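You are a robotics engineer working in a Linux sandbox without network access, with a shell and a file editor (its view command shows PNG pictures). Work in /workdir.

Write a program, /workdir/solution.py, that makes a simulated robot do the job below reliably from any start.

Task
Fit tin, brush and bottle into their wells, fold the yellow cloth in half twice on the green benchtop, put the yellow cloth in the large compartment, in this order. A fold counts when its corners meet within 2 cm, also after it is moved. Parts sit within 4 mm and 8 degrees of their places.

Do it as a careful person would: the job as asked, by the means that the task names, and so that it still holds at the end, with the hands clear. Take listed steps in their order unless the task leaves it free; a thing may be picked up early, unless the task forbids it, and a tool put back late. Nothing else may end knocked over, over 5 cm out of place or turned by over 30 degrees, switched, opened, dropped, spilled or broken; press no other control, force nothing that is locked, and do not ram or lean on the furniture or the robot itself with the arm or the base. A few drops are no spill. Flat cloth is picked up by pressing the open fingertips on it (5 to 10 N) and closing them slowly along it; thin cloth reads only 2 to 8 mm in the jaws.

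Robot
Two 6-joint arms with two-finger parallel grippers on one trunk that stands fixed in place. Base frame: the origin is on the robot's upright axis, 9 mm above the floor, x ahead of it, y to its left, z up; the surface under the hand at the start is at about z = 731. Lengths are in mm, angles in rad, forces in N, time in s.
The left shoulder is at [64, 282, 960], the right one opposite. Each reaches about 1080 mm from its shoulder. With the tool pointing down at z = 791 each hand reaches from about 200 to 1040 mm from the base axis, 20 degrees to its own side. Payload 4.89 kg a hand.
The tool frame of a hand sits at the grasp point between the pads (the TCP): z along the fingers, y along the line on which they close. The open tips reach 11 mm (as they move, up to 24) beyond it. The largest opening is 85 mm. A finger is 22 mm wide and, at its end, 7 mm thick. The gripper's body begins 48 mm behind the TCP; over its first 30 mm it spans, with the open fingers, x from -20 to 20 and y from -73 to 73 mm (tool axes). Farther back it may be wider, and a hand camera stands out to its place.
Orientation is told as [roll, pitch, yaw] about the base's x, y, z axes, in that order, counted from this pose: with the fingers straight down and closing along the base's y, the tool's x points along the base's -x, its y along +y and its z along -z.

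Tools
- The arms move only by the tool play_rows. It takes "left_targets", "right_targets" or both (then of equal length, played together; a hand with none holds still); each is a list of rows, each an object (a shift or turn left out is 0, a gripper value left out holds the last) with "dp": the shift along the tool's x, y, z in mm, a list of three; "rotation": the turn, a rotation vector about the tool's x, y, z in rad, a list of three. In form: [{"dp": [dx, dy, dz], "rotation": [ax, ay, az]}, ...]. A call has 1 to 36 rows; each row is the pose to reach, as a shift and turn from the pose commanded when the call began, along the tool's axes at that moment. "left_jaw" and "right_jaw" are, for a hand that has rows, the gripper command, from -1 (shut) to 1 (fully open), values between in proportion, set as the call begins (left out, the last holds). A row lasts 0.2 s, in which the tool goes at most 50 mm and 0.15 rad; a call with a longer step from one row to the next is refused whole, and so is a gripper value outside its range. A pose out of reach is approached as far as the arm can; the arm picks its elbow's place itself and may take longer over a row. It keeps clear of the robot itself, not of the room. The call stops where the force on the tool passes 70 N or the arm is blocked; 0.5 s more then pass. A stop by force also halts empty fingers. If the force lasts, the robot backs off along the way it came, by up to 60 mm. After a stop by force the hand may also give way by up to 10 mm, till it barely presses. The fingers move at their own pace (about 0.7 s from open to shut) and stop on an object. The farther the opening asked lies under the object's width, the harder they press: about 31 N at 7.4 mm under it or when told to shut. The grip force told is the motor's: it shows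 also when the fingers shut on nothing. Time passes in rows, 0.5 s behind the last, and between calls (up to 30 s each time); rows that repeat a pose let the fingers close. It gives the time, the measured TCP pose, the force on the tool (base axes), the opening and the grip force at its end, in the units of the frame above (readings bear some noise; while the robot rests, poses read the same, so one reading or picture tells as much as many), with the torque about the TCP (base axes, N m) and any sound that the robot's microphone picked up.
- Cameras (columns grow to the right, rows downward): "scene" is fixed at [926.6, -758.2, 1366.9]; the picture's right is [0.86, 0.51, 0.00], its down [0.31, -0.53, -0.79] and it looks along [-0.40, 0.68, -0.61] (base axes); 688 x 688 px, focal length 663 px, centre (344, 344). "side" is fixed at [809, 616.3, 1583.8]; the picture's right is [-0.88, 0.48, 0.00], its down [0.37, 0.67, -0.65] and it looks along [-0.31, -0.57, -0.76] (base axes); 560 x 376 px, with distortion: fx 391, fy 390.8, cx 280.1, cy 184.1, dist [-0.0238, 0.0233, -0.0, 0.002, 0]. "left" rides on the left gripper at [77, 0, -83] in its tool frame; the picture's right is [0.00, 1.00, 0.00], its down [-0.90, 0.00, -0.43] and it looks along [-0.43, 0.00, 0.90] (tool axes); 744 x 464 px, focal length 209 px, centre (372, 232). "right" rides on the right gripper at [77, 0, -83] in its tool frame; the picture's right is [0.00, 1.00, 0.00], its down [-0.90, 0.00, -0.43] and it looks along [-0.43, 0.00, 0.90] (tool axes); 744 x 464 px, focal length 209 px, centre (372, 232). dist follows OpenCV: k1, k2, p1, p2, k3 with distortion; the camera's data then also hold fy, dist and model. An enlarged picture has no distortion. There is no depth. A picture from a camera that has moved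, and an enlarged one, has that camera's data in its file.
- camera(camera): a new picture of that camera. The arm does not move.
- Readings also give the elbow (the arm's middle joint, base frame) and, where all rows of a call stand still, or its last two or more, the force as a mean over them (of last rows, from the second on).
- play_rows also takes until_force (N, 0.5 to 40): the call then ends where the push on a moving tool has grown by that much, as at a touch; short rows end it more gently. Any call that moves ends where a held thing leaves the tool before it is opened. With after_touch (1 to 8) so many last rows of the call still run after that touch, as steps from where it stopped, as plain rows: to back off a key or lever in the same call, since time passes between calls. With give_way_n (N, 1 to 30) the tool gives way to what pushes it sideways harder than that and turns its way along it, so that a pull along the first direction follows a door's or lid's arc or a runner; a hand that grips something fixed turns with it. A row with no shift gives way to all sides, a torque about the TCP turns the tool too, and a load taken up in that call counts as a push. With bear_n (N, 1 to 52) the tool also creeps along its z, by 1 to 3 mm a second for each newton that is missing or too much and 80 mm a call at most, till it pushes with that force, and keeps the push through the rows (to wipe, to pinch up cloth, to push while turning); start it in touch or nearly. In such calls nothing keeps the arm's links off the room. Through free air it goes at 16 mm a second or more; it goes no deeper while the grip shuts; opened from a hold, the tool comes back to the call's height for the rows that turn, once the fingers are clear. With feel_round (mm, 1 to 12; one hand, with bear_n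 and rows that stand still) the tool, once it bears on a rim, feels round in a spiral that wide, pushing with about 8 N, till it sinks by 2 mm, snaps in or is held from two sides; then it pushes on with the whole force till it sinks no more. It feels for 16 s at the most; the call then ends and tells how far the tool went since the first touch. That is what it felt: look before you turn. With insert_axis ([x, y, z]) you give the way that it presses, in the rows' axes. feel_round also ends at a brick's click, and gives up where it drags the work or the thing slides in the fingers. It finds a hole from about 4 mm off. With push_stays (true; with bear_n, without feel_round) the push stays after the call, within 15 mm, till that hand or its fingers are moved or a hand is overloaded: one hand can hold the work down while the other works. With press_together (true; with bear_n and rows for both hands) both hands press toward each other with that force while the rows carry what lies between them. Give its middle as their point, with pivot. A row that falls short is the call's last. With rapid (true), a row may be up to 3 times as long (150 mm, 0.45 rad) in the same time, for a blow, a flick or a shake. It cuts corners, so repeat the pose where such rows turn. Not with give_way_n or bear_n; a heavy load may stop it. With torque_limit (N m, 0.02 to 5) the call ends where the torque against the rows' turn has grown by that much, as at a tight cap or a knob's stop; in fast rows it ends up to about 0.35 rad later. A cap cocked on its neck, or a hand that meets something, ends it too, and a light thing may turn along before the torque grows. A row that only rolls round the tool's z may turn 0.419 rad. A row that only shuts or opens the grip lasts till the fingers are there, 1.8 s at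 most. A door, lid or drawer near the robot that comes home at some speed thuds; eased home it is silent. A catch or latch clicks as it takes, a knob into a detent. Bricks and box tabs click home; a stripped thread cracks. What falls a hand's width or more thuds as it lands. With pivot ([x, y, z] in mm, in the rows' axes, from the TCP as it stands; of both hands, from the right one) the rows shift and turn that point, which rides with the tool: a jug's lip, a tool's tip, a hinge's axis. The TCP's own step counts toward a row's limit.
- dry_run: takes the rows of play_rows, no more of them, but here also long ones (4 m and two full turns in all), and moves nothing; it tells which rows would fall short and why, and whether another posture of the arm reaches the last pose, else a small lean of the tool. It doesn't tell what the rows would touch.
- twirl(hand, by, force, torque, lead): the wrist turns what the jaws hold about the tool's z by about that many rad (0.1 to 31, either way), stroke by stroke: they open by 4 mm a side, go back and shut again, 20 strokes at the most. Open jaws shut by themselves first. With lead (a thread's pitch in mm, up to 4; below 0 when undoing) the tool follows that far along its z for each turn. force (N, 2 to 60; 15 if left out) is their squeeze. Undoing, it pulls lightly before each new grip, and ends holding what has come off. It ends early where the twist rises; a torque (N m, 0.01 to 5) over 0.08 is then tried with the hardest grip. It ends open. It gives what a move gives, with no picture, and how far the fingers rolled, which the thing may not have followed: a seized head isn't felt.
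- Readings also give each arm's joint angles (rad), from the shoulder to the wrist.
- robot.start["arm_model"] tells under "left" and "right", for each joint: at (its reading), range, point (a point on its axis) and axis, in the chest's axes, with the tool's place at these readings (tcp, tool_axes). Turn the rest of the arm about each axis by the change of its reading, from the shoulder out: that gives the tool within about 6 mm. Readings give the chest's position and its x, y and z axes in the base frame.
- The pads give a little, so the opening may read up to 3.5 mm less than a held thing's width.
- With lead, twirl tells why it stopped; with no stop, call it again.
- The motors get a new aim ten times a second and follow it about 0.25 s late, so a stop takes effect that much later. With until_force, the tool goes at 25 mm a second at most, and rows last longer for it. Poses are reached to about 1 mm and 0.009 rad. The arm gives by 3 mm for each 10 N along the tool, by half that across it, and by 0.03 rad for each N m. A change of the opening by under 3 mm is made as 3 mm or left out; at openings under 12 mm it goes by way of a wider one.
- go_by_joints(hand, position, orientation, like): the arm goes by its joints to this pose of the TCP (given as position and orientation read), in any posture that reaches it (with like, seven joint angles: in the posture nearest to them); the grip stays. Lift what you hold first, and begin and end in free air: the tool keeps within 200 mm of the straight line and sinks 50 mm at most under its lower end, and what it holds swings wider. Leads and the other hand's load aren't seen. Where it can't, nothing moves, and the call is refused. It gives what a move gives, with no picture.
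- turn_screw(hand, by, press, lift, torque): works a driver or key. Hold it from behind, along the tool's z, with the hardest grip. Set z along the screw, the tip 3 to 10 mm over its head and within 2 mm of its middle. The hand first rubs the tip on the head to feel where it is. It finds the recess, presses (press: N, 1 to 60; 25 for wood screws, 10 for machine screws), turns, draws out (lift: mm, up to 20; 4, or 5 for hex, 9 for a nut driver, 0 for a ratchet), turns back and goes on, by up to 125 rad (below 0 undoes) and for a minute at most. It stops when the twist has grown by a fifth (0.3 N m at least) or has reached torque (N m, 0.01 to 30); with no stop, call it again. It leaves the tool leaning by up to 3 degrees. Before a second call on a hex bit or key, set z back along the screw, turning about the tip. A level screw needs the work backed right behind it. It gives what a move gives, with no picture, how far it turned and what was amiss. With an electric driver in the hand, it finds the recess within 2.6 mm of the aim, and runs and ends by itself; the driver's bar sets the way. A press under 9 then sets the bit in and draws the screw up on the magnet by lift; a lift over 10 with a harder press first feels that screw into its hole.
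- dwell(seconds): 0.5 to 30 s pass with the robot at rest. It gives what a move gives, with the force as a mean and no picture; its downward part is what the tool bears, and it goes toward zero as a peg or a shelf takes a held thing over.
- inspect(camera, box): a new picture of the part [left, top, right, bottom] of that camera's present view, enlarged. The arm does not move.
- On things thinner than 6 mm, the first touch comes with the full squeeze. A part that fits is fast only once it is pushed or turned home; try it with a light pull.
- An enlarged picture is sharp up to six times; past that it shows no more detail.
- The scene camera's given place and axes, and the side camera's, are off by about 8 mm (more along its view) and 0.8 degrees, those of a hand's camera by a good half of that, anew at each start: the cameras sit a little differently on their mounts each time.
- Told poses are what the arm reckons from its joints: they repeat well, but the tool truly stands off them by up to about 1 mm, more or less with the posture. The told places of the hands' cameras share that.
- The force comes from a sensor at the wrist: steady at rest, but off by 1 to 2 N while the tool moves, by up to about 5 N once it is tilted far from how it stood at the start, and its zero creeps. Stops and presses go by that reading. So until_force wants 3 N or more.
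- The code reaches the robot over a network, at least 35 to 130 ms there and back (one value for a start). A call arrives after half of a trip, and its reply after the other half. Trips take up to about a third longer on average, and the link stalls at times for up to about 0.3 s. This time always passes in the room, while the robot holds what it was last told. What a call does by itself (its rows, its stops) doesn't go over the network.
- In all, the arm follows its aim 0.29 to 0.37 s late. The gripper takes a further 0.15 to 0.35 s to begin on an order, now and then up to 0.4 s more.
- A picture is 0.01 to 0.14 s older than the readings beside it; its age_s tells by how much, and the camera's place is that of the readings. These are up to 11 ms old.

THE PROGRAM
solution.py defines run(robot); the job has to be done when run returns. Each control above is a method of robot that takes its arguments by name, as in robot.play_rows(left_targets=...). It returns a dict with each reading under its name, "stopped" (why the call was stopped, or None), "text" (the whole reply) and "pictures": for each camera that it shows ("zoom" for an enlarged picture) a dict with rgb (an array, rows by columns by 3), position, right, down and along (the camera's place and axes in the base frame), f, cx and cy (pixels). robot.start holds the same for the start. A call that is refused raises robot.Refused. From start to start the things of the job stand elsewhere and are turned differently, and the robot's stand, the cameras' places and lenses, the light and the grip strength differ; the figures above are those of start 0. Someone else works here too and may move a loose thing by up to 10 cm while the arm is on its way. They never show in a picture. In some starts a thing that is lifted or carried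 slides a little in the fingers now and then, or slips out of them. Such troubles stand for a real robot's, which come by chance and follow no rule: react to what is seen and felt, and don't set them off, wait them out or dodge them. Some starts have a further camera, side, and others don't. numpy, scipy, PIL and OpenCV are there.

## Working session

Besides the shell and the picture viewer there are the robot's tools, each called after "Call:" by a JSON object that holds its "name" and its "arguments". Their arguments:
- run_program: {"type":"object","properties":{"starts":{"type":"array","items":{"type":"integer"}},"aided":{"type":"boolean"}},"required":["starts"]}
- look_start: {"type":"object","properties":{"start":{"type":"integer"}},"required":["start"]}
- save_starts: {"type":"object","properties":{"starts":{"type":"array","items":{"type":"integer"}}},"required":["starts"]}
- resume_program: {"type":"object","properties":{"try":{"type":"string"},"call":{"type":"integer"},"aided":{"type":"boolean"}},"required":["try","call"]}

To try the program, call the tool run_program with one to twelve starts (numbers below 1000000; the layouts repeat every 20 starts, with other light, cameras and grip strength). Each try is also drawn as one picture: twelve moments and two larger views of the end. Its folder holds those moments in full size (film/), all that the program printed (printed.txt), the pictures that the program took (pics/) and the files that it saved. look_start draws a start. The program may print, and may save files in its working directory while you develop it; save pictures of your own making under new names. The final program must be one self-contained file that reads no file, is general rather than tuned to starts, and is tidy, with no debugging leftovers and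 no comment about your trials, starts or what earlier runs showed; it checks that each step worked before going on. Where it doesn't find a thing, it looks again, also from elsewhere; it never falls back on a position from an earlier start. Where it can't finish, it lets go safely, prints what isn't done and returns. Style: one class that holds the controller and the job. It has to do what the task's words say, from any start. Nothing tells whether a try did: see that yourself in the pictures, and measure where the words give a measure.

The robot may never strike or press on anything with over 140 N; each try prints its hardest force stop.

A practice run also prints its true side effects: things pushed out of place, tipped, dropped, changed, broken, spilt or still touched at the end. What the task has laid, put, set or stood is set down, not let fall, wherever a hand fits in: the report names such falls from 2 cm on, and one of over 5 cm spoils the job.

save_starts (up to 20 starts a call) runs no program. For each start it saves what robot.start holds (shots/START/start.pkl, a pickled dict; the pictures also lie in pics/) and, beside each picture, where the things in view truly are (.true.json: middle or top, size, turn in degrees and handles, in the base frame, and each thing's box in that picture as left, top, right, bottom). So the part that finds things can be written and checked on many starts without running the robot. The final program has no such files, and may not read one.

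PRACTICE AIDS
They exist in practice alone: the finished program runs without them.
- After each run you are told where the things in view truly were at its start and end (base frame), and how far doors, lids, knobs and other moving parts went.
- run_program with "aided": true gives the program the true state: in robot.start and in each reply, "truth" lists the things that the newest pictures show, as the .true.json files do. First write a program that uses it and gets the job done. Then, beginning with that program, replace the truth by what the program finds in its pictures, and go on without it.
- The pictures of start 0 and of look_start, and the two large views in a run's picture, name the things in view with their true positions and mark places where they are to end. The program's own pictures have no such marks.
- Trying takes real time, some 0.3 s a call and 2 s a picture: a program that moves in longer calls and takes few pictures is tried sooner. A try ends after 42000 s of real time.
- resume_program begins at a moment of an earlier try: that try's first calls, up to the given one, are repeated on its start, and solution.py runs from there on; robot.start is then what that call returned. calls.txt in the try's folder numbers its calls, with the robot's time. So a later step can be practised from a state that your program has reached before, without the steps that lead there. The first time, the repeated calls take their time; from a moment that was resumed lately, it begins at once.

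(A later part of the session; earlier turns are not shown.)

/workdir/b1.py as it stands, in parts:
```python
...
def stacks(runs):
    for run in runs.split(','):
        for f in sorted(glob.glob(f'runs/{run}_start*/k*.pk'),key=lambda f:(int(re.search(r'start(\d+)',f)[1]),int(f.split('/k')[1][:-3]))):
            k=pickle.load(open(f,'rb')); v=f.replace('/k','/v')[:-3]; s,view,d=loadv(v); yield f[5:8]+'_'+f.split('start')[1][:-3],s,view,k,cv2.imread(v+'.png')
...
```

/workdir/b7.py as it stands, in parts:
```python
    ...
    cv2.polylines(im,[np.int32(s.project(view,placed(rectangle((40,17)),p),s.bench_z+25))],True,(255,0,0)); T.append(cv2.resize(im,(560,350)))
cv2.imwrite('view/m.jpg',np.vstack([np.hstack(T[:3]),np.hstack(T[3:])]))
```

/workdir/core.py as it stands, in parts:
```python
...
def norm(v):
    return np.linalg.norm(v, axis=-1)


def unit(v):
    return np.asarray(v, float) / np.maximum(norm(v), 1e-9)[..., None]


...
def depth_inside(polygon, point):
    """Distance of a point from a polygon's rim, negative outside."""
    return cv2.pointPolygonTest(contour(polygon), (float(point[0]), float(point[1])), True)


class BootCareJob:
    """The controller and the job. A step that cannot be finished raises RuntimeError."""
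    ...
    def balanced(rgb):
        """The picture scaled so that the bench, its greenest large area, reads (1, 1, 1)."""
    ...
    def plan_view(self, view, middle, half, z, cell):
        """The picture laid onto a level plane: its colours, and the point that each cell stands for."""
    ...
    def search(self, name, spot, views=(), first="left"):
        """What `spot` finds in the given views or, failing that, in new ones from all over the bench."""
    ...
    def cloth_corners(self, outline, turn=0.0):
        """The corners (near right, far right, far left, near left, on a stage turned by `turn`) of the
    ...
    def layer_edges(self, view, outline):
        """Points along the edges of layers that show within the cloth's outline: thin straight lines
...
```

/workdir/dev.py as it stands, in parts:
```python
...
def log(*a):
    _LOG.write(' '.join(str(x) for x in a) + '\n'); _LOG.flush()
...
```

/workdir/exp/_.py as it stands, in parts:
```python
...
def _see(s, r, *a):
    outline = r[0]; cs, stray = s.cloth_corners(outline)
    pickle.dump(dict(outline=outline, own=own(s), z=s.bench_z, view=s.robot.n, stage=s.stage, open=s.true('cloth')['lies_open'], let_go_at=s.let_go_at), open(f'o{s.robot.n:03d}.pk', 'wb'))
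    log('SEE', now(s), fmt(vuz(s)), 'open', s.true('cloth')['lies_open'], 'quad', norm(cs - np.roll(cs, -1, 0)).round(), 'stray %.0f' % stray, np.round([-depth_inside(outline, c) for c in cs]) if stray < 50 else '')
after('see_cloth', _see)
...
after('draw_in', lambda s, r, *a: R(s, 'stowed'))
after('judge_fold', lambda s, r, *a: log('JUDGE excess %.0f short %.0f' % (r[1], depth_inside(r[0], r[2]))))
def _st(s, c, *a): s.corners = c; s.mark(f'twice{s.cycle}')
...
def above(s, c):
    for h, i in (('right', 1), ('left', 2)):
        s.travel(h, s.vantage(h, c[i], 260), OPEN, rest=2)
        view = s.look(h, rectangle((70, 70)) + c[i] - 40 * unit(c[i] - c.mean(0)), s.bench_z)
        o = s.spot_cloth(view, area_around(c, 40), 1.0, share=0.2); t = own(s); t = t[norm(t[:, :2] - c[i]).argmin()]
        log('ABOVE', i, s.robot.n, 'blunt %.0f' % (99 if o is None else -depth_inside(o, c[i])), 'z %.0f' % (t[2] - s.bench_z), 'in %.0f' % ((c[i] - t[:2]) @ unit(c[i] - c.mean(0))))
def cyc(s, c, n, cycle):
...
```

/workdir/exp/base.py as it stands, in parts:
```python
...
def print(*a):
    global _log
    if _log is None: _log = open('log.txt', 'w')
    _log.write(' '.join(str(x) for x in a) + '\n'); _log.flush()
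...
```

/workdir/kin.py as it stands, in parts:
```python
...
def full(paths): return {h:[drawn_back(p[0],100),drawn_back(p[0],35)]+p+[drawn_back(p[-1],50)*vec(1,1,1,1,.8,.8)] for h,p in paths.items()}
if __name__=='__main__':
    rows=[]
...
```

Call:
{"name": "run_program", "arguments": {"starts": [0,1,3,4,5,6,8,10,12,13,15,17], "aided": true}}

```text
start 0: the program ran to its end; ended at 1859 s after 733 calls; force stops 0; side effects: none; picture: runs/102_start0/film.png
truly, at the start (base frame, mm): red balm tin middle [557.0, 405.0, 743.0], turned 30.0 degrees; boot brush middle [581.0, 296.0, 745.0], turned 75.0 degrees; small oil bottle middle [532.0, 163.0, 764.0], turned -27.0 degrees; yellow cloth middle [764.0, 230.0, 752.0], its own corners [[713.0, 371.0, 736.0], [737.0, 219.0, 731.0], [889.0, 146.0, 731.0], [675.0, 188.0, 731.0]], 28% lying open; green benchtop top [816.0, -4.0, 731.0], turned -86.0 degrees; large compartment top [644.0, -351.0, 735.0], turned -86.0 degrees; black care box middle [684.0, -348.0, 746.0], turned -86.0 degrees
truly, at the end (base frame, mm): red balm tin middle [557.0, 405.0, 743.0], turned 30.0 degrees; boot brush middle [478.0, 543.0, 745.0], turned 35.0 degrees; small oil bottle middle [577.0, 551.0, 764.0], turned 18.0 degrees; yellow cloth middle [641.0, -346.0, 743.0], its own corners [[574.0, -308.0, 735.0], [565.0, -273.0, 742.0], [567.0, -273.0, 741.0], [572.0, -272.0, 735.0]], 24% lying open; green benchtop top [816.0, -4.0, 731.0], turned -86.0 degrees; large compartment top [644.0, -351.0, 735.0], turned -86.0 degrees; black care box middle [684.0, -348.0, 746.0], turned -86.0 degrees

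start 1: the program ran to its end; ended at 949 s after 330 calls; force stops 0; side effects: none; picture: runs/102_start1/film.png
truly, at the start (base frame, mm): red balm tin middle [582.0, 324.0, 751.0], turned -137.0 degrees; boot brush middle [585.0, -10.0, 752.0], turned 22.0 degrees; small oil bottle middle [558.0, 186.0, 771.0], turned -73.0 degrees; yellow cloth middle [741.0, 256.0, 756.0], its own corners [[762.0, 378.0, 739.0], [712.0, 272.0, 739.0], [797.0, 130.0, 739.0], [654.0, 283.0, 739.0]], 29% lying open; green benchtop top [836.0, -50.0, 738.0], turned -84.0 degrees; large compartment top [674.0, -402.0, 742.0], turned -84.0 degrees; black care box middle [714.0, -398.0, 753.0], turned -84.0 degrees
truly, at the end (base frame, mm): red balm tin middle [493.0, 482.0, 751.0], turned -116.0 degrees; boot brush middle [576.0, 496.0, 752.0], turned 24.0 degrees; small oil bottle middle [676.0, 506.0, 771.0], turned -42.0 degrees; yellow cloth middle [673.0, -405.0, 754.0], its own corners [[599.0, -335.0, 743.0], [595.0, -338.0, 747.0], [595.0, -329.0, 746.0], [608.0, -334.0, 745.0]], 21% lying open; green benchtop top [836.0, -50.0, 738.0], turned -84.0 degrees; large compartment top [674.0, -402.0, 742.0], turned -84.0 degrees; black care box middle [714.0, -398.0, 753.0], turned -84.0 degrees

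start 3: the program ran to its end; ended at 1271 s after 442 calls; force stops 0; side effects: none; picture: runs/102_start3/film.png
truly, at the start (base frame, mm): red balm tin middle [546.0, 24.0, 762.0], turned 173.0 degrees; boot brush middle [417.0, 266.0, 764.0], turned 143.0 degrees; small oil bottle middle [392.0, 361.0, 783.0], turned -53.0 degrees; yellow cloth middle [626.0, 223.0, 769.0], its own corners [[606.0, 377.0, 754.0], [635.0, 222.0, 751.0], [730.0, 125.0, 751.0], [541.0, 222.0, 753.0]], 29% lying open; green benchtop top [684.0, -5.0, 750.0], turned -85.0 degrees; large compartment top [521.0, -357.0, 754.0], turned -85.0 degrees; black care box middle [561.0, -353.0, 765.0], turned -85.0 degrees
truly, at the end (base frame, mm): red balm tin middle [336.0, 538.0, 762.0], turned -104.0 degrees; boot brush middle [435.0, 546.0, 764.0], turned -142.0 degrees; small oil bottle middle [535.0, 554.0, 783.0], turned -33.0 degrees; yellow cloth middle [523.0, -363.0, 760.0], its own corners [[441.0, -302.0, 757.0], [439.0, -298.0, 757.0], [436.0, -299.0, 764.0], [440.0, -307.0, 755.0]], 25% lying open; green benchtop top [684.0, -5.0, 750.0], turned -85.0 degrees; large compartment top [522.0, -357.0, 754.0], turned -85.0 degrees; black care box middle [561.0, -353.0, 765.0], turned -85.0 degrees

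start 4: the program ran to its end; ended at 1210 s after 455 calls; force stops 0; side effects: none; picture: runs/102_start4/film.png
truly, at the start (base frame, mm): red balm tin middle [556.0, 440.0, 747.0], turned -161.0 degrees; boot brush middle [556.0, 287.0, 749.0], turned -55.0 degrees; small oil bottle middle [489.0, 173.0, 768.0], turned 25.0 degrees; yellow cloth middle [721.0, 323.0, 760.0], its own corners [[708.0, 441.0, 735.0], [710.0, 316.0, 735.0], [813.0, 251.0, 739.0], [683.0, 329.0, 739.0]], 18% lying open; green benchtop top [815.0, 97.0, 735.0], turned -83.0 degrees; large compartment top [663.0, -260.0, 739.0], turned -83.0 degrees; black care box middle [703.0, -255.0, 750.0], turned -83.0 degrees
truly, at the end (base frame, mm): red balm tin middle [447.0, 625.0, 747.0], turned -129.0 degrees; boot brush middle [548.0, 637.0, 749.0], turned 39.0 degrees; small oil bottle middle [646.0, 650.0, 768.0], turned 75.0 degrees; yellow cloth middle [663.0, -263.0, 746.0], its own corners [[579.0, -202.0, 739.0], [583.0, -202.0, 745.0], [579.0, -203.0, 742.0], [580.0, -200.0, 740.0]], 23% lying open; green benchtop top [815.0, 97.0, 735.0], turned -83.0 degrees; large compartment top [663.0, -260.0, 739.0], turned -83.0 degrees; black care box middle [703.0, -255.0, 750.0], turned -83.0 degrees

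start 5: the program ran to its end; ended at 986 s after 379 calls; force stops 0; side effects: none; picture: runs/102_start5/film.png
truly, at the start (base frame, mm): red balm tin middle [408.0, 463.0, 745.0], turned -81.0 degrees; boot brush middle [518.0, 261.0, 746.0], turned 65.0 degrees; small oil bottle middle [447.0, 398.0, 765.0], turned -127.0 degrees; yellow cloth middle [660.0, 397.0, 750.0], its own corners [[655.0, 551.0, 733.0], [651.0, 394.0, 733.0], [760.0, 289.0, 733.0], [572.0, 398.0, 737.0]], 31% lying open; green benchtop top [769.0, 147.0, 732.0], turned -78.0 degrees; large compartment top [650.0, -222.0, 736.0], turned -78.0 degrees; black care box middle [689.0, -214.0, 747.0], turned -78.0 degrees
truly, at the end (base frame, mm): red balm tin middle [358.0, 642.0, 745.0], turned -113.0 degrees; boot brush middle [456.0, 662.0, 746.0], turned 51.0 degrees; small oil bottle middle [545.0, 678.0, 747.0], turned -48.0 degrees; yellow cloth middle [655.0, -228.0, 744.0], its own corners [[569.0, -172.0, 744.0], [569.0, -177.0, 737.0], [571.0, -172.0, 740.0], [566.0, -170.0, 740.0]], 22% lying open; green benchtop top [769.0, 147.0, 732.0], turned -78.0 degrees; large compartment top [650.0, -222.0, 736.0], turned -78.0 degrees; black care box middle [689.0, -214.0, 747.0], turned -78.0 degrees

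start 6: the program ran to its end; ended at 940 s after 351 calls; force stops 0; side effects: none; picture: runs/102_start6/film.png
truly, at the start (base frame, mm): red balm tin middle [578.0, 584.0, 743.0], turned 2.0 degrees; boot brush middle [542.0, 415.0, 745.0], turned -42.0 degrees; small oil bottle middle [530.0, 292.0, 764.0], turned -160.0 degrees; yellow cloth middle [712.0, 398.0, 749.0], its own corners [[642.0, 492.0, 732.0], [693.0, 392.0, 732.0], [860.0, 345.0, 732.0], [628.0, 363.0, 732.0]], 30% lying open; green benchtop top [827.0, 205.0, 731.0], turned -77.0 degrees; large compartment top [712.0, -166.0, 735.0], turned -77.0 degrees; black care box middle [751.0, -157.0, 746.0], turned -77.0 degrees
truly, at the end (base frame, mm): red balm tin middle [578.0, 584.0, 743.0], turned 2.0 degrees; boot brush middle [406.0, 693.0, 745.0], turned 58.0 degrees; small oil bottle middle [503.0, 714.0, 764.0], turned -112.0 degrees; yellow cloth middle [717.0, -169.0, 740.0], its own corners [[628.0, -110.0, 742.0], [629.0, -110.0, 741.0], [627.0, -112.0, 736.0], [632.0, -118.0, 745.0]], 26% lying open; green benchtop top [827.0, 205.0, 731.0], turned -77.0 degrees; large compartment top [712.0, -166.0, 735.0], turned -77.0 degrees; black care box middle [751.0, -157.0, 746.0], turned -77.0 degrees

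start 8: the program ran to its end; ended at 928 s after 343 calls; force stops 0; side effects: none; picture: runs/102_start8/film.png
truly, at the start (base frame, mm): red balm tin middle [549.0, 269.0, 748.0], turned 10.0 degrees; boot brush middle [524.0, 158.0, 750.0], turned -5.0 degrees; small oil bottle middle [576.0, -37.0, 769.0], turned -52.0 degrees; yellow cloth middle [734.0, 53.0, 755.0], its own corners [[790.0, 193.0, 737.0], [728.0, 49.0, 737.0], [802.0, -89.0, 737.0], [638.0, 93.0, 737.0]], 32% lying open; green benchtop top [739.0, -168.0, 736.0], turned -102.0 degrees; large compartment top [479.0, -455.0, 740.0], turned -102.0 degrees; black care box middle [518.0, -463.0, 751.0], turned -102.0 degrees
truly, at the end (base frame, mm): red balm tin middle [563.0, 451.0, 748.0], turned 30.0 degrees; boot brush middle [661.0, 431.0, 750.0], turned 14.0 degrees; small oil bottle middle [760.0, 411.0, 769.0], turned -13.0 degrees; yellow cloth middle [474.0, -468.0, 746.0], its own corners [[409.0, -391.0, 744.0], [404.0, -386.0, 743.0], [405.0, -390.0, 755.0], [406.0, -389.0, 741.0]], 25% lying open; green benchtop top [739.0, -168.0, 736.0], turned -102.0 degrees; large compartment top [479.0, -455.0, 740.0], turned -102.0 degrees; black care box middle [518.0, -463.0, 751.0], turned -102.0 degrees

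start 10: the program ran to its end; ended at 1326 s after 483 calls; force stops 0; side effects: none; picture: runs/102_start10/film.png
truly, at the start (base frame, mm): red balm tin middle [568.0, 313.0, 757.0], turned -148.0 degrees; boot brush middle [477.0, 149.0, 758.0], turned -110.0 degrees; small oil bottle middle [481.0, -32.0, 777.0], turned -100.0 degrees; yellow cloth middle [687.0, 252.0, 764.0], its own corners [[662.0, 369.0, 745.0], [666.0, 253.0, 745.0], [794.0, 147.0, 745.0], [589.0, 246.0, 745.0]], 29% lying open; green benchtop top [741.0, -72.0, 744.0], turned -92.0 degrees; large compartment top [536.0, -401.0, 748.0], turned -92.0 degrees; black care box middle [576.0, -402.0, 759.0], turned -92.0 degrees
truly, at the end (base frame, mm): red balm tin middle [462.0, 507.0, 757.0], turned -89.0 degrees; boot brush middle [560.0, 503.0, 758.0], turned -155.0 degrees; small oil bottle middle [661.0, 504.0, 777.0], turned -43.0 degrees; yellow cloth middle [531.0, -418.0, 754.0], its own corners [[447.0, -364.0, 750.0], [441.0, -368.0, 749.0], [439.0, -362.0, 757.0], [443.0, -358.0, 757.0]], 25% lying open; green benchtop top [741.0, -72.0, 744.0], turned -92.0 degrees; large compartment top [537.0, -401.0, 748.0], turned -92.0 degrees; black care box middle [577.0, -402.0, 759.0], turned -92.0 degrees

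start 12: the program ran to its end; ended at 898 s after 332 calls; force stops 0; side effects: none; picture: runs/102_start12/film.png
truly, at the start (base frame, mm): red balm tin middle [554.0, 332.0, 755.0], turned -122.0 degrees; boot brush middle [435.0, 129.0, 756.0], turned 151.0 degrees; small oil bottle middle [511.0, 62.0, 775.0], turned -63.0 degrees; yellow cloth middle [684.0, 113.0, 760.0], its own corners [[716.0, 224.0, 743.0], [668.0, 117.0, 743.0], [726.0, -37.0, 743.0], [637.0, 152.0, 743.0]], 28% lying open; green benchtop top [696.0, -180.0, 742.0], turned -96.0 degrees; large compartment top [467.0, -492.0, 746.0], turned -96.0 degrees; black care box middle [506.0, -496.0, 757.0], turned -96.0 degrees
truly, at the end (base frame, mm): red balm tin middle [460.0, 418.0, 755.0], turned -109.0 degrees; boot brush middle [556.0, 408.0, 756.0], turned -166.0 degrees; small oil bottle middle [656.0, 395.0, 775.0], turned -16.0 degrees; yellow cloth middle [463.0, -503.0, 756.0], its own corners [[389.0, -427.0, 760.0], [397.0, -432.0, 747.0], [399.0, -428.0, 749.0], [388.0, -423.0, 747.0]], 24% lying open; green benchtop top [696.0, -180.0, 742.0], turned -96.0 degrees; large compartment top [467.0, -492.0, 746.0], turned -96.0 degrees; black care box middle [506.0, -496.0, 757.0], turned -96.0 degrees

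start 13: the program ran to its end; ended at 1124 s after 377 calls; force stops 0; side effects: none; picture: runs/102_start13/film.png
truly, at the start (base frame, mm): red balm tin middle [787.0, 209.0, 742.0], turned 52.0 degrees; boot brush middle [692.0, 174.0, 744.0], turned 65.0 degrees; small oil bottle middle [543.0, -6.0, 763.0], turned -143.0 degrees; yellow cloth middle [833.0, 38.0, 753.0], its own corners [[860.0, 160.0, 731.0], [820.0, 35.0, 731.0], [858.0, -128.0, 731.0], [802.0, 70.0, 739.0]], 23% lying open; green benchtop top [806.0, -258.0, 730.0], turned -104.0 degrees; large compartment top [535.0, -534.0, 734.0], turned -104.0 degrees; black care box middle [573.0, -544.0, 745.0], turned -104.0 degrees
truly, at the end (base frame, mm): red balm tin middle [651.0, 370.0, 742.0], turned 67.0 degrees; boot brush middle [750.0, 343.0, 744.0], turned 5.0 degrees; small oil bottle middle [574.0, -308.0, 745.0], turned -128.0 degrees; yellow cloth middle [540.0, -525.0, 740.0], its own corners [[506.0, -442.0, 749.0], [502.0, -421.0, 754.0], [498.0, -419.0, 750.0], [497.0, -450.0, 752.0]], 28% lying open; green benchtop top [806.0, -258.0, 730.0], turned -104.0 degrees; large compartment top [535.0, -534.0, 734.0], turned -104.0 degrees; black care box middle [573.0, -544.0, 745.0], turned -104.0 degrees

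start 15: the program ran to its end; ended at 1224 s after 459 calls; force stops 0; side effects: none; picture: runs/102_start15/film.png
truly, at the start (base frame, mm): red balm tin middle [543.0, 222.0, 746.0], turned -6.0 degrees; boot brush middle [505.0, -102.0, 747.0], turned -145.0 degrees; small oil bottle middle [557.0, 51.0, 766.0], turned -3.0 degrees; yellow cloth middle [754.0, 64.0, 753.0], its own corners [[787.0, 199.0, 734.0], [737.0, 73.0, 734.0], [793.0, -71.0, 734.0], [673.0, 101.0, 736.0]], 29% lying open; green benchtop top [727.0, -185.0, 733.0], turned -99.0 degrees; large compartment top [480.0, -483.0, 737.0], turned -99.0 degrees; black care box middle [519.0, -490.0, 748.0], turned -99.0 degrees
truly, at the end (base frame, mm): red balm tin middle [520.0, 426.0, 746.0], turned 20.0 degrees; boot brush middle [618.0, 409.0, 747.0], turned -168.0 degrees; small oil bottle middle [717.0, 393.0, 766.0], turned 32.0 degrees; yellow cloth middle [484.0, -490.0, 742.0], its own corners [[421.0, -407.0, 738.0], [417.0, -411.0, 747.0], [418.0, -403.0, 746.0], [425.0, -406.0, 743.0]], 25% lying open; green benchtop top [727.0, -185.0, 733.0], turned -99.0 degrees; large compartment top [480.0, -483.0, 737.0], turned -99.0 degrees; black care box middle [519.0, -490.0, 748.0], turned -99.0 degrees

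start 17: the program ran to its end; ended at 976 s after 370 calls; force stops 0; side effects: none; picture: runs/102_start17/film.png
truly, at the start (base frame, mm): red balm tin middle [406.0, 412.0, 744.0], turned -70.0 degrees; boot brush middle [535.0, 393.0, 745.0], turned -87.0 degrees; small oil bottle middle [427.0, 196.0, 764.0], turned 128.0 degrees; yellow cloth middle [627.0, 370.0, 752.0], its own corners [[604.0, 487.0, 732.0], [617.0, 370.0, 732.0], [722.0, 263.0, 732.0], [560.0, 399.0, 732.0]], 25% lying open; green benchtop top [722.0, 72.0, 731.0], turned -84.0 degrees; large compartment top [564.0, -282.0, 735.0], turned -84.0 degrees; black care box middle [603.0, -278.0, 746.0], turned -84.0 degrees
truly, at the end (base frame, mm): red balm tin middle [363.0, 606.0, 744.0], turned -38.0 degrees; boot brush middle [464.0, 618.0, 745.0], turned -137.0 degrees; small oil bottle middle [561.0, 627.0, 764.0], turned 178.0 degrees; yellow cloth middle [560.0, -282.0, 740.0], its own corners [[476.0, -216.0, 752.0], [483.0, -212.0, 750.0], [479.0, -218.0, 744.0], [477.0, -222.0, 744.0]], 27% lying open; green benchtop top [722.0, 72.0, 731.0], turned -84.0 degrees; large compartment top [564.0, -282.0, 735.0], turned -84.0 degrees; black care box middle [603.0, -278.0, 746.0], turned -84.0 degrees
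```

```bash
cd /workdir; for s in 0 1 3 4 5 6 8 10 12 13 15 17; do echo "== $s  sees: $(grep -c SEE runs/102_start$s/log.txt)"; grep -E "ABOVE|REL (fold1|back|seen2|end)|WIDTHS|LOST|Trace|Error|END|MARK flat" runs/102_start$s/log.txt | sed -e 's/base.*//' | cut -c1-110; done
```

```text
== 0  sees: 36
MARK flat0 call 158
ABOVE 1 161 blunt 4 z 8 in 5
ABOVE 2 164 blunt -2 z 0 in -3
REL fold1 (0 0 2) (-7 -2 15) (4 1 14) (0 0 1) 
WIDTHS [2.3, 2.3] (22 0 -28) (25 -2 -29)
REL seen2 (0 0 2) (-1 1 5) (4 7 6) (0 8 12) xy 8 3d 12 
REL end (0 0 5) (-1 -2 11) (1 -5 11) (-8 -6 17) xy 9 3d 15 
MARK flat1 call 285
ABOVE 1 288 blunt 2 z 0 in 0
ABOVE 2 291 blunt 3 z 0 in 3
REL fold1 (0 0 0) (10 17 0) (12 19 0) (0 0 0) 
WIDTHS [3.2, 2.0] (17 0 -7) (5 -1 -20)
REL seen2 (0 0 1) (11 18 0) (-8 13 6) (3 3 14) xy 21 3d 22 
REL end (0 0 5) (13 15 4) (-5 10 11) (3 -15 18) xy 32 3d 34 
MARK flat2 call 685
ABOVE 1 688 blunt 3 z 0 in 2
ABOVE 2 691 blunt 15 z 18 in 29
REL fold1 (0 0 0) (29 0 0) (4 2 8) (0 0 9) 
WIDTHS [2.3, 2.9] (22 0 -29) (25 -1 -31)
REL seen2 (0 0 0) (36 5 0) (36 13 1) (39 14 1) xy 41 3d 41 
REL end (0 0 4) (36 0 4) (35 5 10) (35 7 11) xy 36 3d 36 
END 1858.6 real 3313.4592146873474 cpu 11.378837158
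== 1  sees: 18
MARK flat0 call 144
ABOVE 1 147 blunt 3 z 1 in 1
ABOVE 2 150 blunt 1 z 1 in -3
REL fold1 (0 0 1) (-5 2 4) (-3 -4 12) (0 0 11) 
WIDTHS [2.5, 2.5] (25 1 -30) (30 1 -28)
REL seen2 (0 0 1) (-5 3 2) (6 6 1) (1 9 2) xy 11 3d 11 
REL end (0 0 5) (-7 2 7) (1 1 7) (-7 1 10) xy 8 3d 8 
MARK flat1 call 282
ABOVE 1 285 blunt 3 z 1 in 2
ABOVE 2 288 blunt 2 z 1 in -0
REL fold1 (0 0 1) (-5 -1 15) (-1 5 3) (0 0 1) 
WIDTHS [2.5, 2.5] (27 8 -38) (29 -5 -31)
REL seen2 (0 0 1) (2 2 4) (13 12 6) (7 14 8) xy 17 3d 18 
REL end (0 0 5) (1 -9 7) (6 4 8) (-3 4 9) xy 13 3d 13 
END 948.4 real 1855.843751192093 cpu 6.974677201
== 3  sees: 27
MARK flat0 call 103
ABOVE 1 106 blunt 7 z 9 in 5
ABOVE 2 109 blunt 10 z 12 in 9
REL fold1 (0 0 10) (12 9 12) (7 -1 17) (0 0 1) 
WIDTHS [2.8, 2.4] (25 4 -31) (26 -3 -29)
REL seen2 (0 0 4) (15 6 4) (21 17 1) (21 17 14) xy 26 3d 28 
REL end (0 0 5) (-1 -2 6) (6 6 5) (2 3 17) xy 10 3d 13 
MARK flat1 call 250
ABOVE 1 253 blunt 4 z 10 in 2
ABOVE 2 256 blunt 9 z 16 in 8
REL fold1 (0 0 1) (11 3 3) (15 -2 19) (0 0 4) 
WIDTHS [2.4, 2.4] (24 8 -25) (27 -5 -31)
REL seen2 (0 0 1) (10 2 1) (11 12 1) (16 14 12) xy 21 3d 23 
REL end (0 0 5) (2 -4 6) (4 4 5) (5 5 14) xy 10 3d 12 
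MARK flat2 call 394
ABOVE 1 397 blunt 4 z 6 in 1
ABOVE 2 400 blunt 11 z 18 in 9
REL fold1 (0 0 0) (16 14 4) (7 -3 15) (0 0 6) 
WIDTHS [2.4, 2.4] (25 5 -27) (24 -13 -31)
REL seen2 (0 0 0) (18 12 1) (25 19 1) (26 26 16) xy 36 3d 39 
REL end (0 0 5) (5 -2 7) (9 0 7) (9 3 14) xy 9 3d 12 
END 1270.7 real 2659.948362350464 cpu 8.932265792
== 4  sees: 25
MARK flat1 call 409
ABOVE 1 412 blunt 5 z 0 in 4
ABOVE 2 415 blunt 3 z 0 in 2
REL fold1 (0 0 17) (-1 12 12) (8 2 12) (0 0 13) 
WIDTHS [2.5, 2.5] (21 1 -25) (16 0 -32)
REL seen2 (0 0 5) (7 26 0) (1 34 6) (8 28 12) xy 34 3d 34 
REL end (0 0 4) (2 -1 5) (-1 0 7) (-1 -4 10) xy 4 3d 7 
END 1210.0 real 2171.7331199645996 cpu 8.118606397
== 5  sees: 20
MARK flat0 call 126
ABOVE 1 129 blunt 2 z 9 in 1
ABOVE 2 132 blunt 4 z 8 in 2
REL fold1 (0 0 1) (0 0 12) (-2 13 21) (0 0 1) 
WIDTHS [2.4, 2.9] (25 1 -25) (16 -11 -21)
REL seen2 (0 0 1) (2 2 8) (2 10 7) (-9 1 24) xy 14 3d 24 
REL end (0 0 5) (0 -3 13) (1 -1 15) (-17 -13 27) xy 21 3d 30 
MARK flat1 call 333
ABOVE 1 336 blunt 4 z 1 in 3
ABOVE 2 339 blunt 8 z 8 in 7
REL fold1 (0 0 2) (0 -1 21) (10 -5 22) (0 0 4) 
WIDTHS [3.1, 2.4] (26 3 -27) (24 1 -31)
REL seen2 (0 0 1) (5 0 3) (7 7 1) (7 8 4) xy 10 3d 11 
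REL end (0 0 5) (4 -3 8) (7 1 8) (5 -1 12) xy 7 3d 8 
END 985.7 real 1818.2207627296448 cpu 7.422695872
== 6  sees: 19
MARK flat0 call 160
ABOVE 1 163 blunt 10 z 16 in 11
ABOVE 2 166 blunt 2 z 1 in 1
REL fold1 (0 0 3) (-2 4 4) (-12 15 2) (0 0 1) 
WIDTHS [2.4, 2.7] (25 0 -29) (16 -11 -21)
REL seen2 (0 0 1) (-1 3 2) (6 13 4) (-9 5 21) xy 16 3d 23 
REL end (0 0 6) (-1 -1 8) (1 5 11) (-17 -8 26) xy 21 3d 27 
MARK flat1 call 305
ABOVE 1 308 blunt 5 z 1 in 5
ABOVE 2 311 blunt 4 z 5 in 4
REL fold1 (0 0 1) (-7 -10 21) (2 1 13) (0 0 10) 
WIDTHS [2.4, 2.7] (21 1 -33) (25 -1 -28)
REL seen2 (0 0 1) (5 3 5) (9 9 6) (3 9 9) xy 12 3d 13 
REL end (0 0 5) (2 -2 10) (2 -1 11) (-7 -4 14) xy 8 3d 11 
END 939.8 real 1872.4397130012512 cpu 6.754324003
== 8  sees: 18
MARK flat0 call 92
ABOVE 1 94 blunt 4 z 1 in 3
ABOVE 2 97 blunt 6 z 12 in 9
REL fold1 (0 0 1) (0 -3 15) (8 5 19) (0 0 1) 
WIDTHS [2.4, 2.4] (25 10 -37) (27 2 -31)
REL seen2 (0 0 1) (2 -1 4) (14 12 1) (10 13 8) xy 18 3d 18 
REL end (0 0 5) (2 0 6) (12 6 5) (6 4 12) xy 13 3d 13 
MARK flat1 call 296
ABOVE 1 298 blunt 2 z 8 in 0
ABOVE 2 301 blunt 3 z 6 in 3
REL fold1 (0 0 5) (-3 -5 23) (21 -2 23) (0 0 3) 
WIDTHS [2.4, 2.4] (15 16 -26) (27 -6 -29)
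REL seen2 (0 0 1) (1 0 7) (8 6 1) (10 10 15) xy 14 3d 19 
REL end (0 0 5) (-2 -3 8) (3 2 7) (-1 1 19) xy 7 3d 14 
END 927.7 real 1811.760460615158 cpu 6.540605481
== 10  sees: 27
MARK flat0 call 160
ABOVE 1 162 blunt 6 z 8 in 5
ABOVE 2 165 blunt 4 z 10 in 3
REL fold1 (0 0 1) (-4 1 17) (-4 4 14) (0 0 1) 
WIDTHS [2.7, 2.7] (22 0 -28) (24 -2 -26)
REL seen2 (0 0 1) (2 3 5) (5 11 6) (0 11 16) xy 12 3d 18 
REL end (0 0 5) (1 -1 12) (3 6 14) (-6 3 18) xy 9 3d 14 
MARK flat1 call 282
ABOVE 1 284 blunt 1 z 1 in -2
ABOVE 2 287 blunt 4 z 1 in 4
REL fold1 (0 0 8) (-2 2 9) (2 -7 3) (0 0 1) 
WIDTHS [2.7, 2.3] (7 0 -34) (22 0 -36)
REL seen2 (0 0 4) (-3 1 5) (9 -5 10) (3 13 3) xy 18 3d 19 
REL end (0 0 12) (-1 -2 12) (10 -15 21) (3 1 14) xy 18 3d 20 
MARK flat2 call 436
ABOVE 1 438 blunt 3 z 1 in 2
ABOVE 2 441 blunt 4 z 2 in 4
REL fold1 (0 0 9) (6 2 11) (5 0 6) (0 0 6) 
WIDTHS [2.3, 2.3] (24 0 -29) (25 0 -29)
REL seen2 (0 0 1) (4 -2 2) (9 5 6) (7 12 7) xy 15 3d 15 
REL end (0 0 5) (3 -7 6) (9 -4 13) (6 1 13) xy 10 3d 12 
END 1325.6 real 2607.0827016830444 cpu 8.661297348
== 12  sees: 18
MARK flat0 call 101
ABOVE 1 103 blunt 7 z 11 in 6
ABOVE 2 106 blunt 1 z 6 in -1
REL fold1 (0 0 1) (-5 0 16) (-11 10 14) (0 0 1) 
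WIDTHS [2.8, 2.3] (23 0 -27) (19 -11 -22)
REL seen2 (0 0 1) (1 2 3) (4 7 4) (-8 2 22) xy 13 3d 22 
REL end (0 0 5) (0 -1 9) (3 -3 11) (-15 -11 27) xy 19 3d 28 
MARK flat1 call 285
ABOVE 1 287 blunt 4 z 8 in 3
ABOVE 2 290 blunt 4 z 1 in 1
REL fold1 (0 0 6) (-6 5 13) (14 -7 23) (0 0 2) 
WIDTHS [2.8, 2.8] (24 9 -27) (25 -5 -30)
REL seen2 (0 0 6) (2 1 8) (3 14 1) (1 18 18) xy 18 3d 21 
REL end (0 0 5) (4 -2 7) (9 9 5) (5 8 18) xy 12 3d 16 
END 897.4 real 1794.616247177124 cpu 6.479301662
== 13  sees: 24
MARK flat0 call 86
ABOVE 1 89 blunt 5 z 1 in -0
ABOVE 2 92 blunt 3 z 4 in 0
REL fold1 (0 0 1) (-4 0 6) (3 4 5) (0 0 1) 
WIDTHS [2.3, 2.7] (21 0 -29) (24 -1 -32)
REL seen2 (0 0 1) (-1 1 3) (1 11 1) (3 14 10) xy 14 3d 16 
REL end (0 0 5) (-3 -3 7) (-2 3 8) (-4 3 14) xy 5 3d 10 
MARK flat1 call 200
ABOVE 1 203 blunt 5 z 2 in 3
ABOVE 2 206 blunt 5 z 9 in 4
REL fold1 (0 0 1) (-5 -3 10) (-1 0 10) (0 0 1) 
WIDTHS [2.3, 2.3] (23 0 -31) (26 -6 -26)
REL seen2 (0 0 1) (-5 0 4) (9 7 1) (2 11 13) xy 15 3d 16 
REL end (0 0 5) (-3 -3 7) (5 4 6) (-4 3 16) xy 10 3d 13 
MARK flat2 call 317
ABOVE 1 320 blunt 4 z 1 in 2
ABOVE 2 323 blunt 4 z 1 in 2
REL fold1 (0 0 3) (-13 -9 19) (-2 3 2) (0 0 1) 
WIDTHS [1.6, 2.7] (27 -8 -34) (26 -10 -9)
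REL back (0 0 3) (-13 -9 19) (1 0 2) (0 0 1) 
WIDTHS [2.7, 2.7] (23 -2 -30) (19 -11 7)
REL seen2 (0 0 9) (-9 -7 16) (-26 -6 50) (-57 -2 56) xy 56 3d 73 
REL end (0 0 20) (0 -4 24) (-18 -16 19) (-29 -11 22) xy 31 3d 31 
END 1123.9 real 2376.908932209015 cpu 8.308209326
== 15  sees: 26
MARK flat0 call 104
ABOVE 1 106 blunt 2 z 1 in -1
ABOVE 2 109 blunt 3 z 3 in 1
REL fold1 (0 0 9) (1 1 13) (6 0 12) (0 0 1) 
WIDTHS [2.4, 2.4] (23 1 -32) (24 0 -30)
REL seen2 (0 0 3) (1 -1 4) (14 4 1) (12 9 8) xy 14 3d 15 
REL end (0 0 7) (1 -2 8) (14 3 5) (12 2 11) xy 13 3d 14 
MARK flat1 call 227
ABOVE 1 229 blunt 5 z 2 in 2
ABOVE 2 232 blunt 1 z 1 in -0
REL fold1 (0 0 11) (1 3 15) (5 1 15) (0 0 1) 
WIDTHS [2.4, 2.4] (20 14 -30) (28 -4 -32)
REL seen2 (0 0 4) (2 1 7) (13 10 1) (12 15 11) xy 18 3d 20 
REL end (0 0 8) (1 -1 10) (6 6 5) (3 8 17) xy 9 3d 12 
MARK flat2 call 412
ABOVE 1 414 blunt 3 z 1 in 1
ABOVE 2 417 blunt 5 z 6 in 4
REL fold1 (0 0 1) (-4 -8 20) (3 1 9) (0 0 10) 
WIDTHS [2.4, 2.4] (26 3 -35) (30 -3 -31)
REL seen2 (0 0 1) (4 -1 3) (11 11 4) (6 13 5) xy 15 3d 15 
REL end (0 0 5) (2 -4 10) (4 3 13) (-4 3 14) xy 9 3d 10 
END 1223.8 real 2434.6199440956116 cpu 8.476181806
== 17  sees: 20
MARK flat0 call 179
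ABOVE 1 182 blunt 6 z 11 in 6
ABOVE 2 185 blunt 2 z 1 in 0
REL fold1 (0 0 6) (6 5 10) (2 2 2) (0 0 1) 
WIDTHS [2.3, 2.3] (24 2 -26) (23 0 -26)
REL seen2 (0 0 3) (6 3 5) (11 4 10) (9 8 14) xy 12 3d 16 
REL end (0 0 8) (4 0 11) (8 0 17) (4 -1 25) xy 8 3d 17 
MARK flat1 call 323
ABOVE 1 326 blunt 2 z 4 in 1
ABOVE 2 329 blunt 3 z 1 in 0
REL fold1 (0 0 11) (-6 0 25) (4 2 1) (0 0 1) 
WIDTHS [2.3, 2.3] (21 1 -32) (23 0 -32)
REL seen2 (0 0 5) (2 -1 6) (14 -3 11) (12 6 12) xy 14 3d 15 
REL end (0 0 13) (4 -2 13) (9 -7 19) (6 0 21) xy 11 3d 13 
END 975.7 real 1888.4834561347961 cpu 6.811354276
```

```bash
cd /workdir && ls *.py | tr '\n' ' '; echo; cat dev.py; grep -l layer_edges *.py | head; ls runs/102_start5 | tr '\n' ' '; ls runs/102_start5/pics | tail -8
```

```text
a1.py a10.py a11.py a12.py a13.py a14.py a15.py a2.py a3.py a4.py a5.py a6.py a7.py a8.py a9.py b1.py b2.py b3.py b4.py b5.py b6.py b7.py b8.py b9.py c1.py c2.py c3.py c4.py c5.py core.py crop.py d1.py d2.py d3.py dev.py ed.py geo.py kin.py mont.py names.py scan.py scan2.py scan3.py scan4.py solution.py t1.py util.py 


# ---------------- development harness (not part of the final program)
import pickle, time, traceback, functools, base64, zlib
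np.set_printoptions(precision=2, suppress=True, linewidth=220)
_LOG = open('log.txt', 'w')
def log(*a):
    _LOG.write(' '.join(str(x) for x in a) + '\n'); _LOG.flush()
def brief(x):
    if isinstance(x, dict) and 'image' in x: return f"<view {x.get('n')}>"
    if isinstance(x, dict): return '{' + ', '.join(f'{k}:{brief(v)}' for k, v in x.items()) + '}'
    if isinstance(x, np.ndarray): return str(x).replace('\n', '') if x.size <= 16 else f'<{x.shape}>'
    if isinstance(x, (tuple, list)): return '(' + ', '.join(brief(v) for v in x[:8]) + ')'
    if isinstance(x, (float, np.floating)): return '%.2f' % x
    if callable(x): return 'fn'
    return str(x)
class Spy:
    def __init__(s, robot):
        s.robot = robot; s.start = robot.start; s.Refused = robot.Refused; s.n = 0; s.truth = {}; s.pic = None; s.note(robot.start)
    def note(s, r):
        for x in r.get('truth') or []: s.truth[x['name']] = x
        if r.get('pictures'): s.pic = list(r['pictures'].values())[0]
    def __getattr__(s, name):
        def call(**kw):
            r = getattr(s.robot, name)(**kw); s.n += 1; s.note(r)
            if r.get('stopped') and 'as much as was asked' not in r['stopped']: log('   STOP', s.n, r['stopped'])
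            extra = [l for l in r['text'].split('\n') if 'sound' in l or 'heard' in l or 'short' in l or 'felt' in l]
            if extra and name != 'dry_run': log('   TEXT', s.n, [l[:10] + l[l.find('('):][:75] if '(' in l else l for l in extra])
            return r
        return call
class Dev(BootCareJob):
    depth = 0
    def __init__(s, robot):
        super().__init__(Spy(robot))
    def state(s): return {k: v for k, v in s.__dict__.items() if k not in ('robot', 'reading', 'depth') and not callable(v)}
    def mark(s, tag):
        pickle.dump(dict(state=s.state(), call=s.robot.n, start={k: ({c: {a: (b if a != 'rgb' else b.shape) for a, b in p.items()} for c, p in v.items()} if k == 'pictures' else v) for k, v in s.robot.start.items() if k in ('arm_model', 'pictures')}), open(f'mark_{tag}.pk', 'wb')); log('MARK', tag, 'call', s.robot.n)
    def restore(s, blob):
        d = pickle.loads(zlib.decompress(base64.b64decode(blob))); s.__dict__.update(d['state'])
        st = dict(s.robot.start); st['arm_model'] = d['start']['arm_model']
        st['pictures'] = {c: dict(p, rgb=np.zeros(p['rgb'], np.uint8)) for c, p in d['start']['pictures'].items()}
        s.robot.start = st
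        s.reading = s.robot.dwell(seconds=0.5)
    def look(s, hand, *a, **k):
        v = super().look(hand, *a, **k); v['n'] = s.robot.n
        cv2.imwrite(f'v{s.robot.n:03d}.png', s.robot.pic['rgb'][:, :, ::-1])
        pickle.dump(dict(view={k: x for k, x in v.items() if k != 'image'}, truth=dict(s.robot.truth), state=s.state(), where={h: s.where(h) for h in HANDS}, width={h: s.opening(h) for h in HANDS}), open(f'v{s.robot.n:03d}.pkl', 'wb'))
        return v
    def true(s, key):
        for n, t in s.robot.truth.items():
            if key in n: return t
    def tell(s, key):
        t = s.true(key)
        return '' if not t else str({k: t[k] for k in ('centre', 'yaw', 'tilt', 'own_corners', 'lies_open', 'top_z', 'top') if k in t}).replace('.0', '').replace("'", '')
def trace(*names):
    for name in names:
        def make(name, f):
            @functools.wraps(f)
            def g(s, *a, **k):
                s.depth += 1
                try: r = f(s, *a, **k)
                finally: s.depth -= 1
                key = next((x for x in a if isinstance(x, str) and x in PARTS), None)
                log(' ' * s.depth + f"[{s.robot.n} {s.reading['time']:.0f}s] {name}({', '.join(brief(x) for x in a)}) -> {brief(r)}", s.tell(key) if key else '')
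                return r
            return g
        setattr(Dev, name, make(name, getattr(Dev, name)))
def guarded(f):
    def run(robot):
        s = Dev(robot); t = time.time()
        try: f(s)
        except Exception: log(traceback.format_exc()); print(traceback.format_exc().strip().split('\n')[-1][:200])
        log('END', s.reading['time'], 'real', time.time() - t, 'cpu', time.process_time())
    return run
def cheat(s):
    t = s.true('benchtop'); s.bench_z = t['top'][2]; a = np.radians(t['yaw'] + 90)
    s.bench = placed(rectangle((345, 610)), vec(*t['top'][:2], a))
    s.box = vec(*(vec(*s.true('care box')['centre'][:2]) + 103 * heading(a)), a)
    s.T = vec(*t['top'][:2], a)
def tplace(s, name):
    t = s.true(name); return vec(*t['centre'][:2], np.radians(t['yaw']))
def after(name, g):
    f = getattr(Dev, name)
    def w(s, *a, **k):
        r = f(s, *a, **k); g(s, r, *a); return r
    setattr(Dev, name, w)
def before(name, g):
    f = getattr(Dev, name)
    def w(s, *a, **k):
        g(s, *a); return f(s, *a, **k)
    setattr(Dev, name, w)
core.py
solution.py
calls.txt film film.png log.txt mark_flat0.pk mark_flat1.pk mark_once0.pk mark_once1.pk mark_parts.pk mark_twice0.pk mark_twice1.pk o049.pk o060.pk o078.pk o097.pk o126.pk o145.pk o160.pk o172.pk o176.pk o189.pk o207.pk o226.pk o255.pk o270.pk o285.pk o304.pk o333.pk o352.pk o367.pk o379.pk pics printed.txt solution.py tip0.png tip1.png v003.pkl v003.png v005.pkl v005.png v007.pkl v007.png v009.pkl v009.png v012.pkl v012.png v014.pkl v014.png v016.pkl v016.png v018.pkl v018.png v048.pkl v048.png v049.pkl v049.png v059.pkl v059.png v060.pkl v060.png v077.pkl v077.png v078.pkl v078.png v096.pkl v096.png v097.pkl v097.png v125.pkl v125.png v126.pkl v126.png v129.pkl v129.png v132.pkl v132.png v144.pkl v144.png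 v145.pkl v145.png v159.pkl v159.png v160.pkl v160.png v171.pkl v171.png v172.pkl v172.png v175.pkl v175.png v176.pkl v176.png v188.pkl v188.png v189.pkl v189.png v206.pkl v206.png v207.pkl v207.png v225.pkl v225.png v226.pkl v226.png v254.pkl v254.png v255.pkl v255.png v269.pkl v269.png v270.pkl v270.png v284.pkl v284.png v285.pkl v285.png v303.pkl v303.png v304.pkl v304.png v332.pkl v332.png v333.pkl v333.png v336.pkl v336.png v339.pkl v339.png v351.pkl v351.png v352.pkl v352.png v366.pkl v366.png v367.pkl v367.png v378.pkl v378.png v379.pkl v379.png 418_left.json
418_left.png
419_zoom.json
419_zoom.png
430_right.json
430_right.png
431_zoom.json
431_zoom.png
```

```bash
cd /workdir && cat util.py | head -40; cat > a16.py <<'EOF'
# collect halved / seen2 / end views of a run with judge measures
import sys, glob, re, pickle, numpy as np, cv2
from core import *
def job(state):
    s = BootCareJob.__new__(BootCareJob); s.__dict__.update(state); return s
def load(d, n):
    p = pickle.load(open(f'{d}/v{n:03d}.pkl', 'rb')); s = job(p['state']); v = p['view']
    rgb = cv2.imread(f'{d}/v{n:03d}.png')[:, :, ::-1]; v['image'] = s.balanced(rgb); v['rgb'] = rgb
    return s, v, p
def cases(run, tag):
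    for d in sorted(glob.glob(f'runs/{run}_start*'), key=lambda x: int(x.split('start')[1])):
        L = open(d + '/log.txt').read().split('\n')
        for i, l in enumerate(L):
            if l.startswith(tag):
                j = max(k for k in range(i + 1) if L[k].startswith('SEE'))
                yield d, int(re.search(r'\[(\d+) ', L[j]).group(1)), l
def tile(s, v, middle, half, cell, z, pts=(), label=''):
    col, P = s.plan_view(dict(v, image=np.float32(v['rgb'])), middle, half, z, cell)
    im = np.ascontiguousarray(np.uint8(np.clip(col * 200 / np.percentile(col[..., 0], 90), 0, 255))[:, :, ::-1])
    for p, c, r in pts:
        q = (np.asarray(p) - P[0, 0]) / cell; cv2.circle(im, (int(q[1]), int(q[0])), r, c, 1)
    im = np.ascontiguousarray(im[::-1, ::-1]); cv2.putText(im, label, (2, 12), 0, 0.42, (255, 255, 255), 1)
    return im
def sheet(T, cols, name):
    h, w = max(t.shape[0] for t in T), max(t.shape[1] for t in T)
    S = np.zeros((-(-len(T) // cols) * h, cols * w, 3), np.uint8)
    for i, t in enumerate(T): S[i // cols * h:i // cols * h + t.shape[0], i % cols * w:i % cols * w + t.shape[1]] = t
    cv2.imwrite(name, S)
if __name__ == '__main__':
    T = []
    for d, n, l in cases(sys.argv[1], 'REL ' + sys.argv[2]):
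        s, v, p = load(d, n); o = pickle.load(open(f'{d}/o{n:03d}.pk', 'rb')); out = o['outline']
        c, stray = s.cloth_corners(out, 1.5 if sys.argv[2] == 'end' else 0)
        e = s.layer_edges(v, out); dep = np.array([depth_inside(c, x) for x in e]); i = norm(c - o['own'][:, :2].mean(0)).argmin(); near = norm(e - c[i]) < 60
        xy = re.search(r'xy \d+ 3d \d+', l).group(0)
        print(d[9:], n, xy, 'i', i, 'sides', norm(c - np.roll(c, -1, 0)).round(), 'stray %.0f' % stray, 'blunt %.0f' % -depth_inside(out, c[i]), 'short %.0f' % dep[near].max(), 'deep %.0f' % dep.max())
        T.append(tile(s, v, c[i] - 30 * unit(c[i] - c.mean(0)), 45, 0.45, s.bench_z + 3, [(x, (0, 0, 255), 0) for x in e[len(out)::6]], d[14:] + ' ' + xy))
    sheet(T, 7, 'view/m.jpg')
EOF
python3 a16.py 102 seen2
```

```text
import pickle, numpy as np, cv2, json, glob
def load(s): return pickle.load(open(f'/workdir/shots/{s}/start.pkl','rb'))
def truth(s):
    T={}
    for f in glob.glob(f'/workdir/shots/{s}/pics/*.true.json'):
        for t in json.load(open(f))['things']: T[t['name']]=t
    return T
def proj(p,P):
    d=np.asarray(P,float)-np.asarray(p['position'])
    z=d@np.asarray(p['along'])
    return np.stack([p['cx']+p['f']*(d@np.asarray(p['right']))/z,p['cy']+p['f']*(d@np.asarray(p['down']))/z],-1)
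def grid(ims,cols):
    ims=list(ims)
    while len(ims)%cols: ims.append(ims[0]*0)
    return np.vstack([np.hstack(ims[i:i+cols]) for i in range(0,len(ims),cols)])
def rd(path):
    d=pickle.load(open(path+'.pkl','rb')); p=d['pic']; p['rgb']=cv2.imread(path+'.png')[:,:,::-1].copy(); return p,d
start0 193 xy 8 3d 12 i 2 sides [162. 168. 160. 157.] stray 13 blunt 3 short 2 deep 11
start0 320 xy 21 3d 22 i 2 sides [162. 157. 166. 163.] stray 13 blunt 1 short 18 deep 23
start0 720 xy 41 3d 41 i 2 sides [161. 158. 162. 160.] stray 8 blunt 8 short 5 deep 5
start1 179 xy 11 3d 11 i 2 sides [161. 166. 160. 159.] stray 8 blunt 8 short 5 deep 7
start1 317 xy 17 3d 18 i 2 sides [164. 171. 161. 157.] stray 15 blunt 3 short 5 deep 13
start3 138 xy 26 3d 28 i 2 sides [165. 174. 161. 156.] stray 18 blunt 4 short 3 deep 15
start3 285 xy 21 3d 23 i 2 sides [164. 168. 162. 158.] stray 14 blunt 1 short 1 deep 11
start3 429 xy 36 3d 39 i 2 sides [168. 167. 160. 158.] stray 10 blunt -0 short 0 deep 9
start4 443 xy 34 3d 34 i 2 sides [164. 167. 159. 159.] stray 11 blunt 8 short 6 deep 9
start5 160 xy 14 3d 24 i 2 sides [163. 171. 162. 157.] stray 13 blunt 5 short 4 deep 14
start5 367 xy 10 3d 11 i 2 sides [165. 168. 161. 157.] stray 10 blunt 7 short 5 deep 8
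start6 194 xy 16 3d 23 i 2 sides [162. 174. 161. 158.] stray 17 blunt 4 short 3 deep 14
start6 339 xy 12 3d 13 i 2 sides [161. 168. 163. 158.] stray 10 blunt 4 short 7 deep 9
start8 126 xy 18 3d 18 i 2 sides [168. 171. 160. 157.] stray 16 blunt 4 short 2 deep 12
start8 330 xy 14 3d 19 i 2 sides [166. 169. 159. 158.] stray 11 blunt 0 short 1 deep 9
start10 194 xy 12 3d 18 i 2 sides [166. 169. 157. 155.] stray 14 blunt 3 short 5 deep 12
start10 316 xy 18 3d 19 i 2 sides [159. 164. 163. 161.] stray 12 blunt 8 short 7 deep 11
start10 470 xy 15 3d 15 i 2 sides [166. 170. 160. 155.] stray 11 blunt 4 short 2 deep 10
start12 135 xy 13 3d 22 i 2 sides [164. 169. 159. 160.] stray 11 blunt 7 short 5 deep 10
start12 319 xy 18 3d 21 i 2 sides [166. 176. 159. 155.] stray 17 blunt 1 short 1 deep 14
start13 120 xy 14 3d 16 i 2 sides [161. 171. 160. 158.] stray 16 blunt 2 short 1 deep 13
start13 234 xy 15 3d 16 i 2 sides [163. 168. 158. 155.] stray 16 blunt 4 short 6 deep 11
start13 364 xy 56 3d 73 i 2 sides [161. 158. 160. 161.] stray 5 blunt 4 short 38 deep 50
start15 138 xy 14 3d 15 i 2 sides [164. 167. 161. 156.] stray 11 blunt 3 short 2 deep 8
start15 262 xy 18 3d 20 i 2 sides [174. 171. 160. 155.] stray 14 blunt 2 short 2 deep 11
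start15 446 xy 15 3d 15 i 2 sides [165. 174. 160. 158.] stray 19 blunt 6 short 5 deep 14
start17 213 xy 12 3d 16 i 2 sides [165. 168. 161. 156.] stray 9 blunt 1 short 1 deep 8
start17 357 xy 14 3d 15 i 2 sides [165. 162. 161. 159.] stray 4 blunt -0 short 1 deep 3
```

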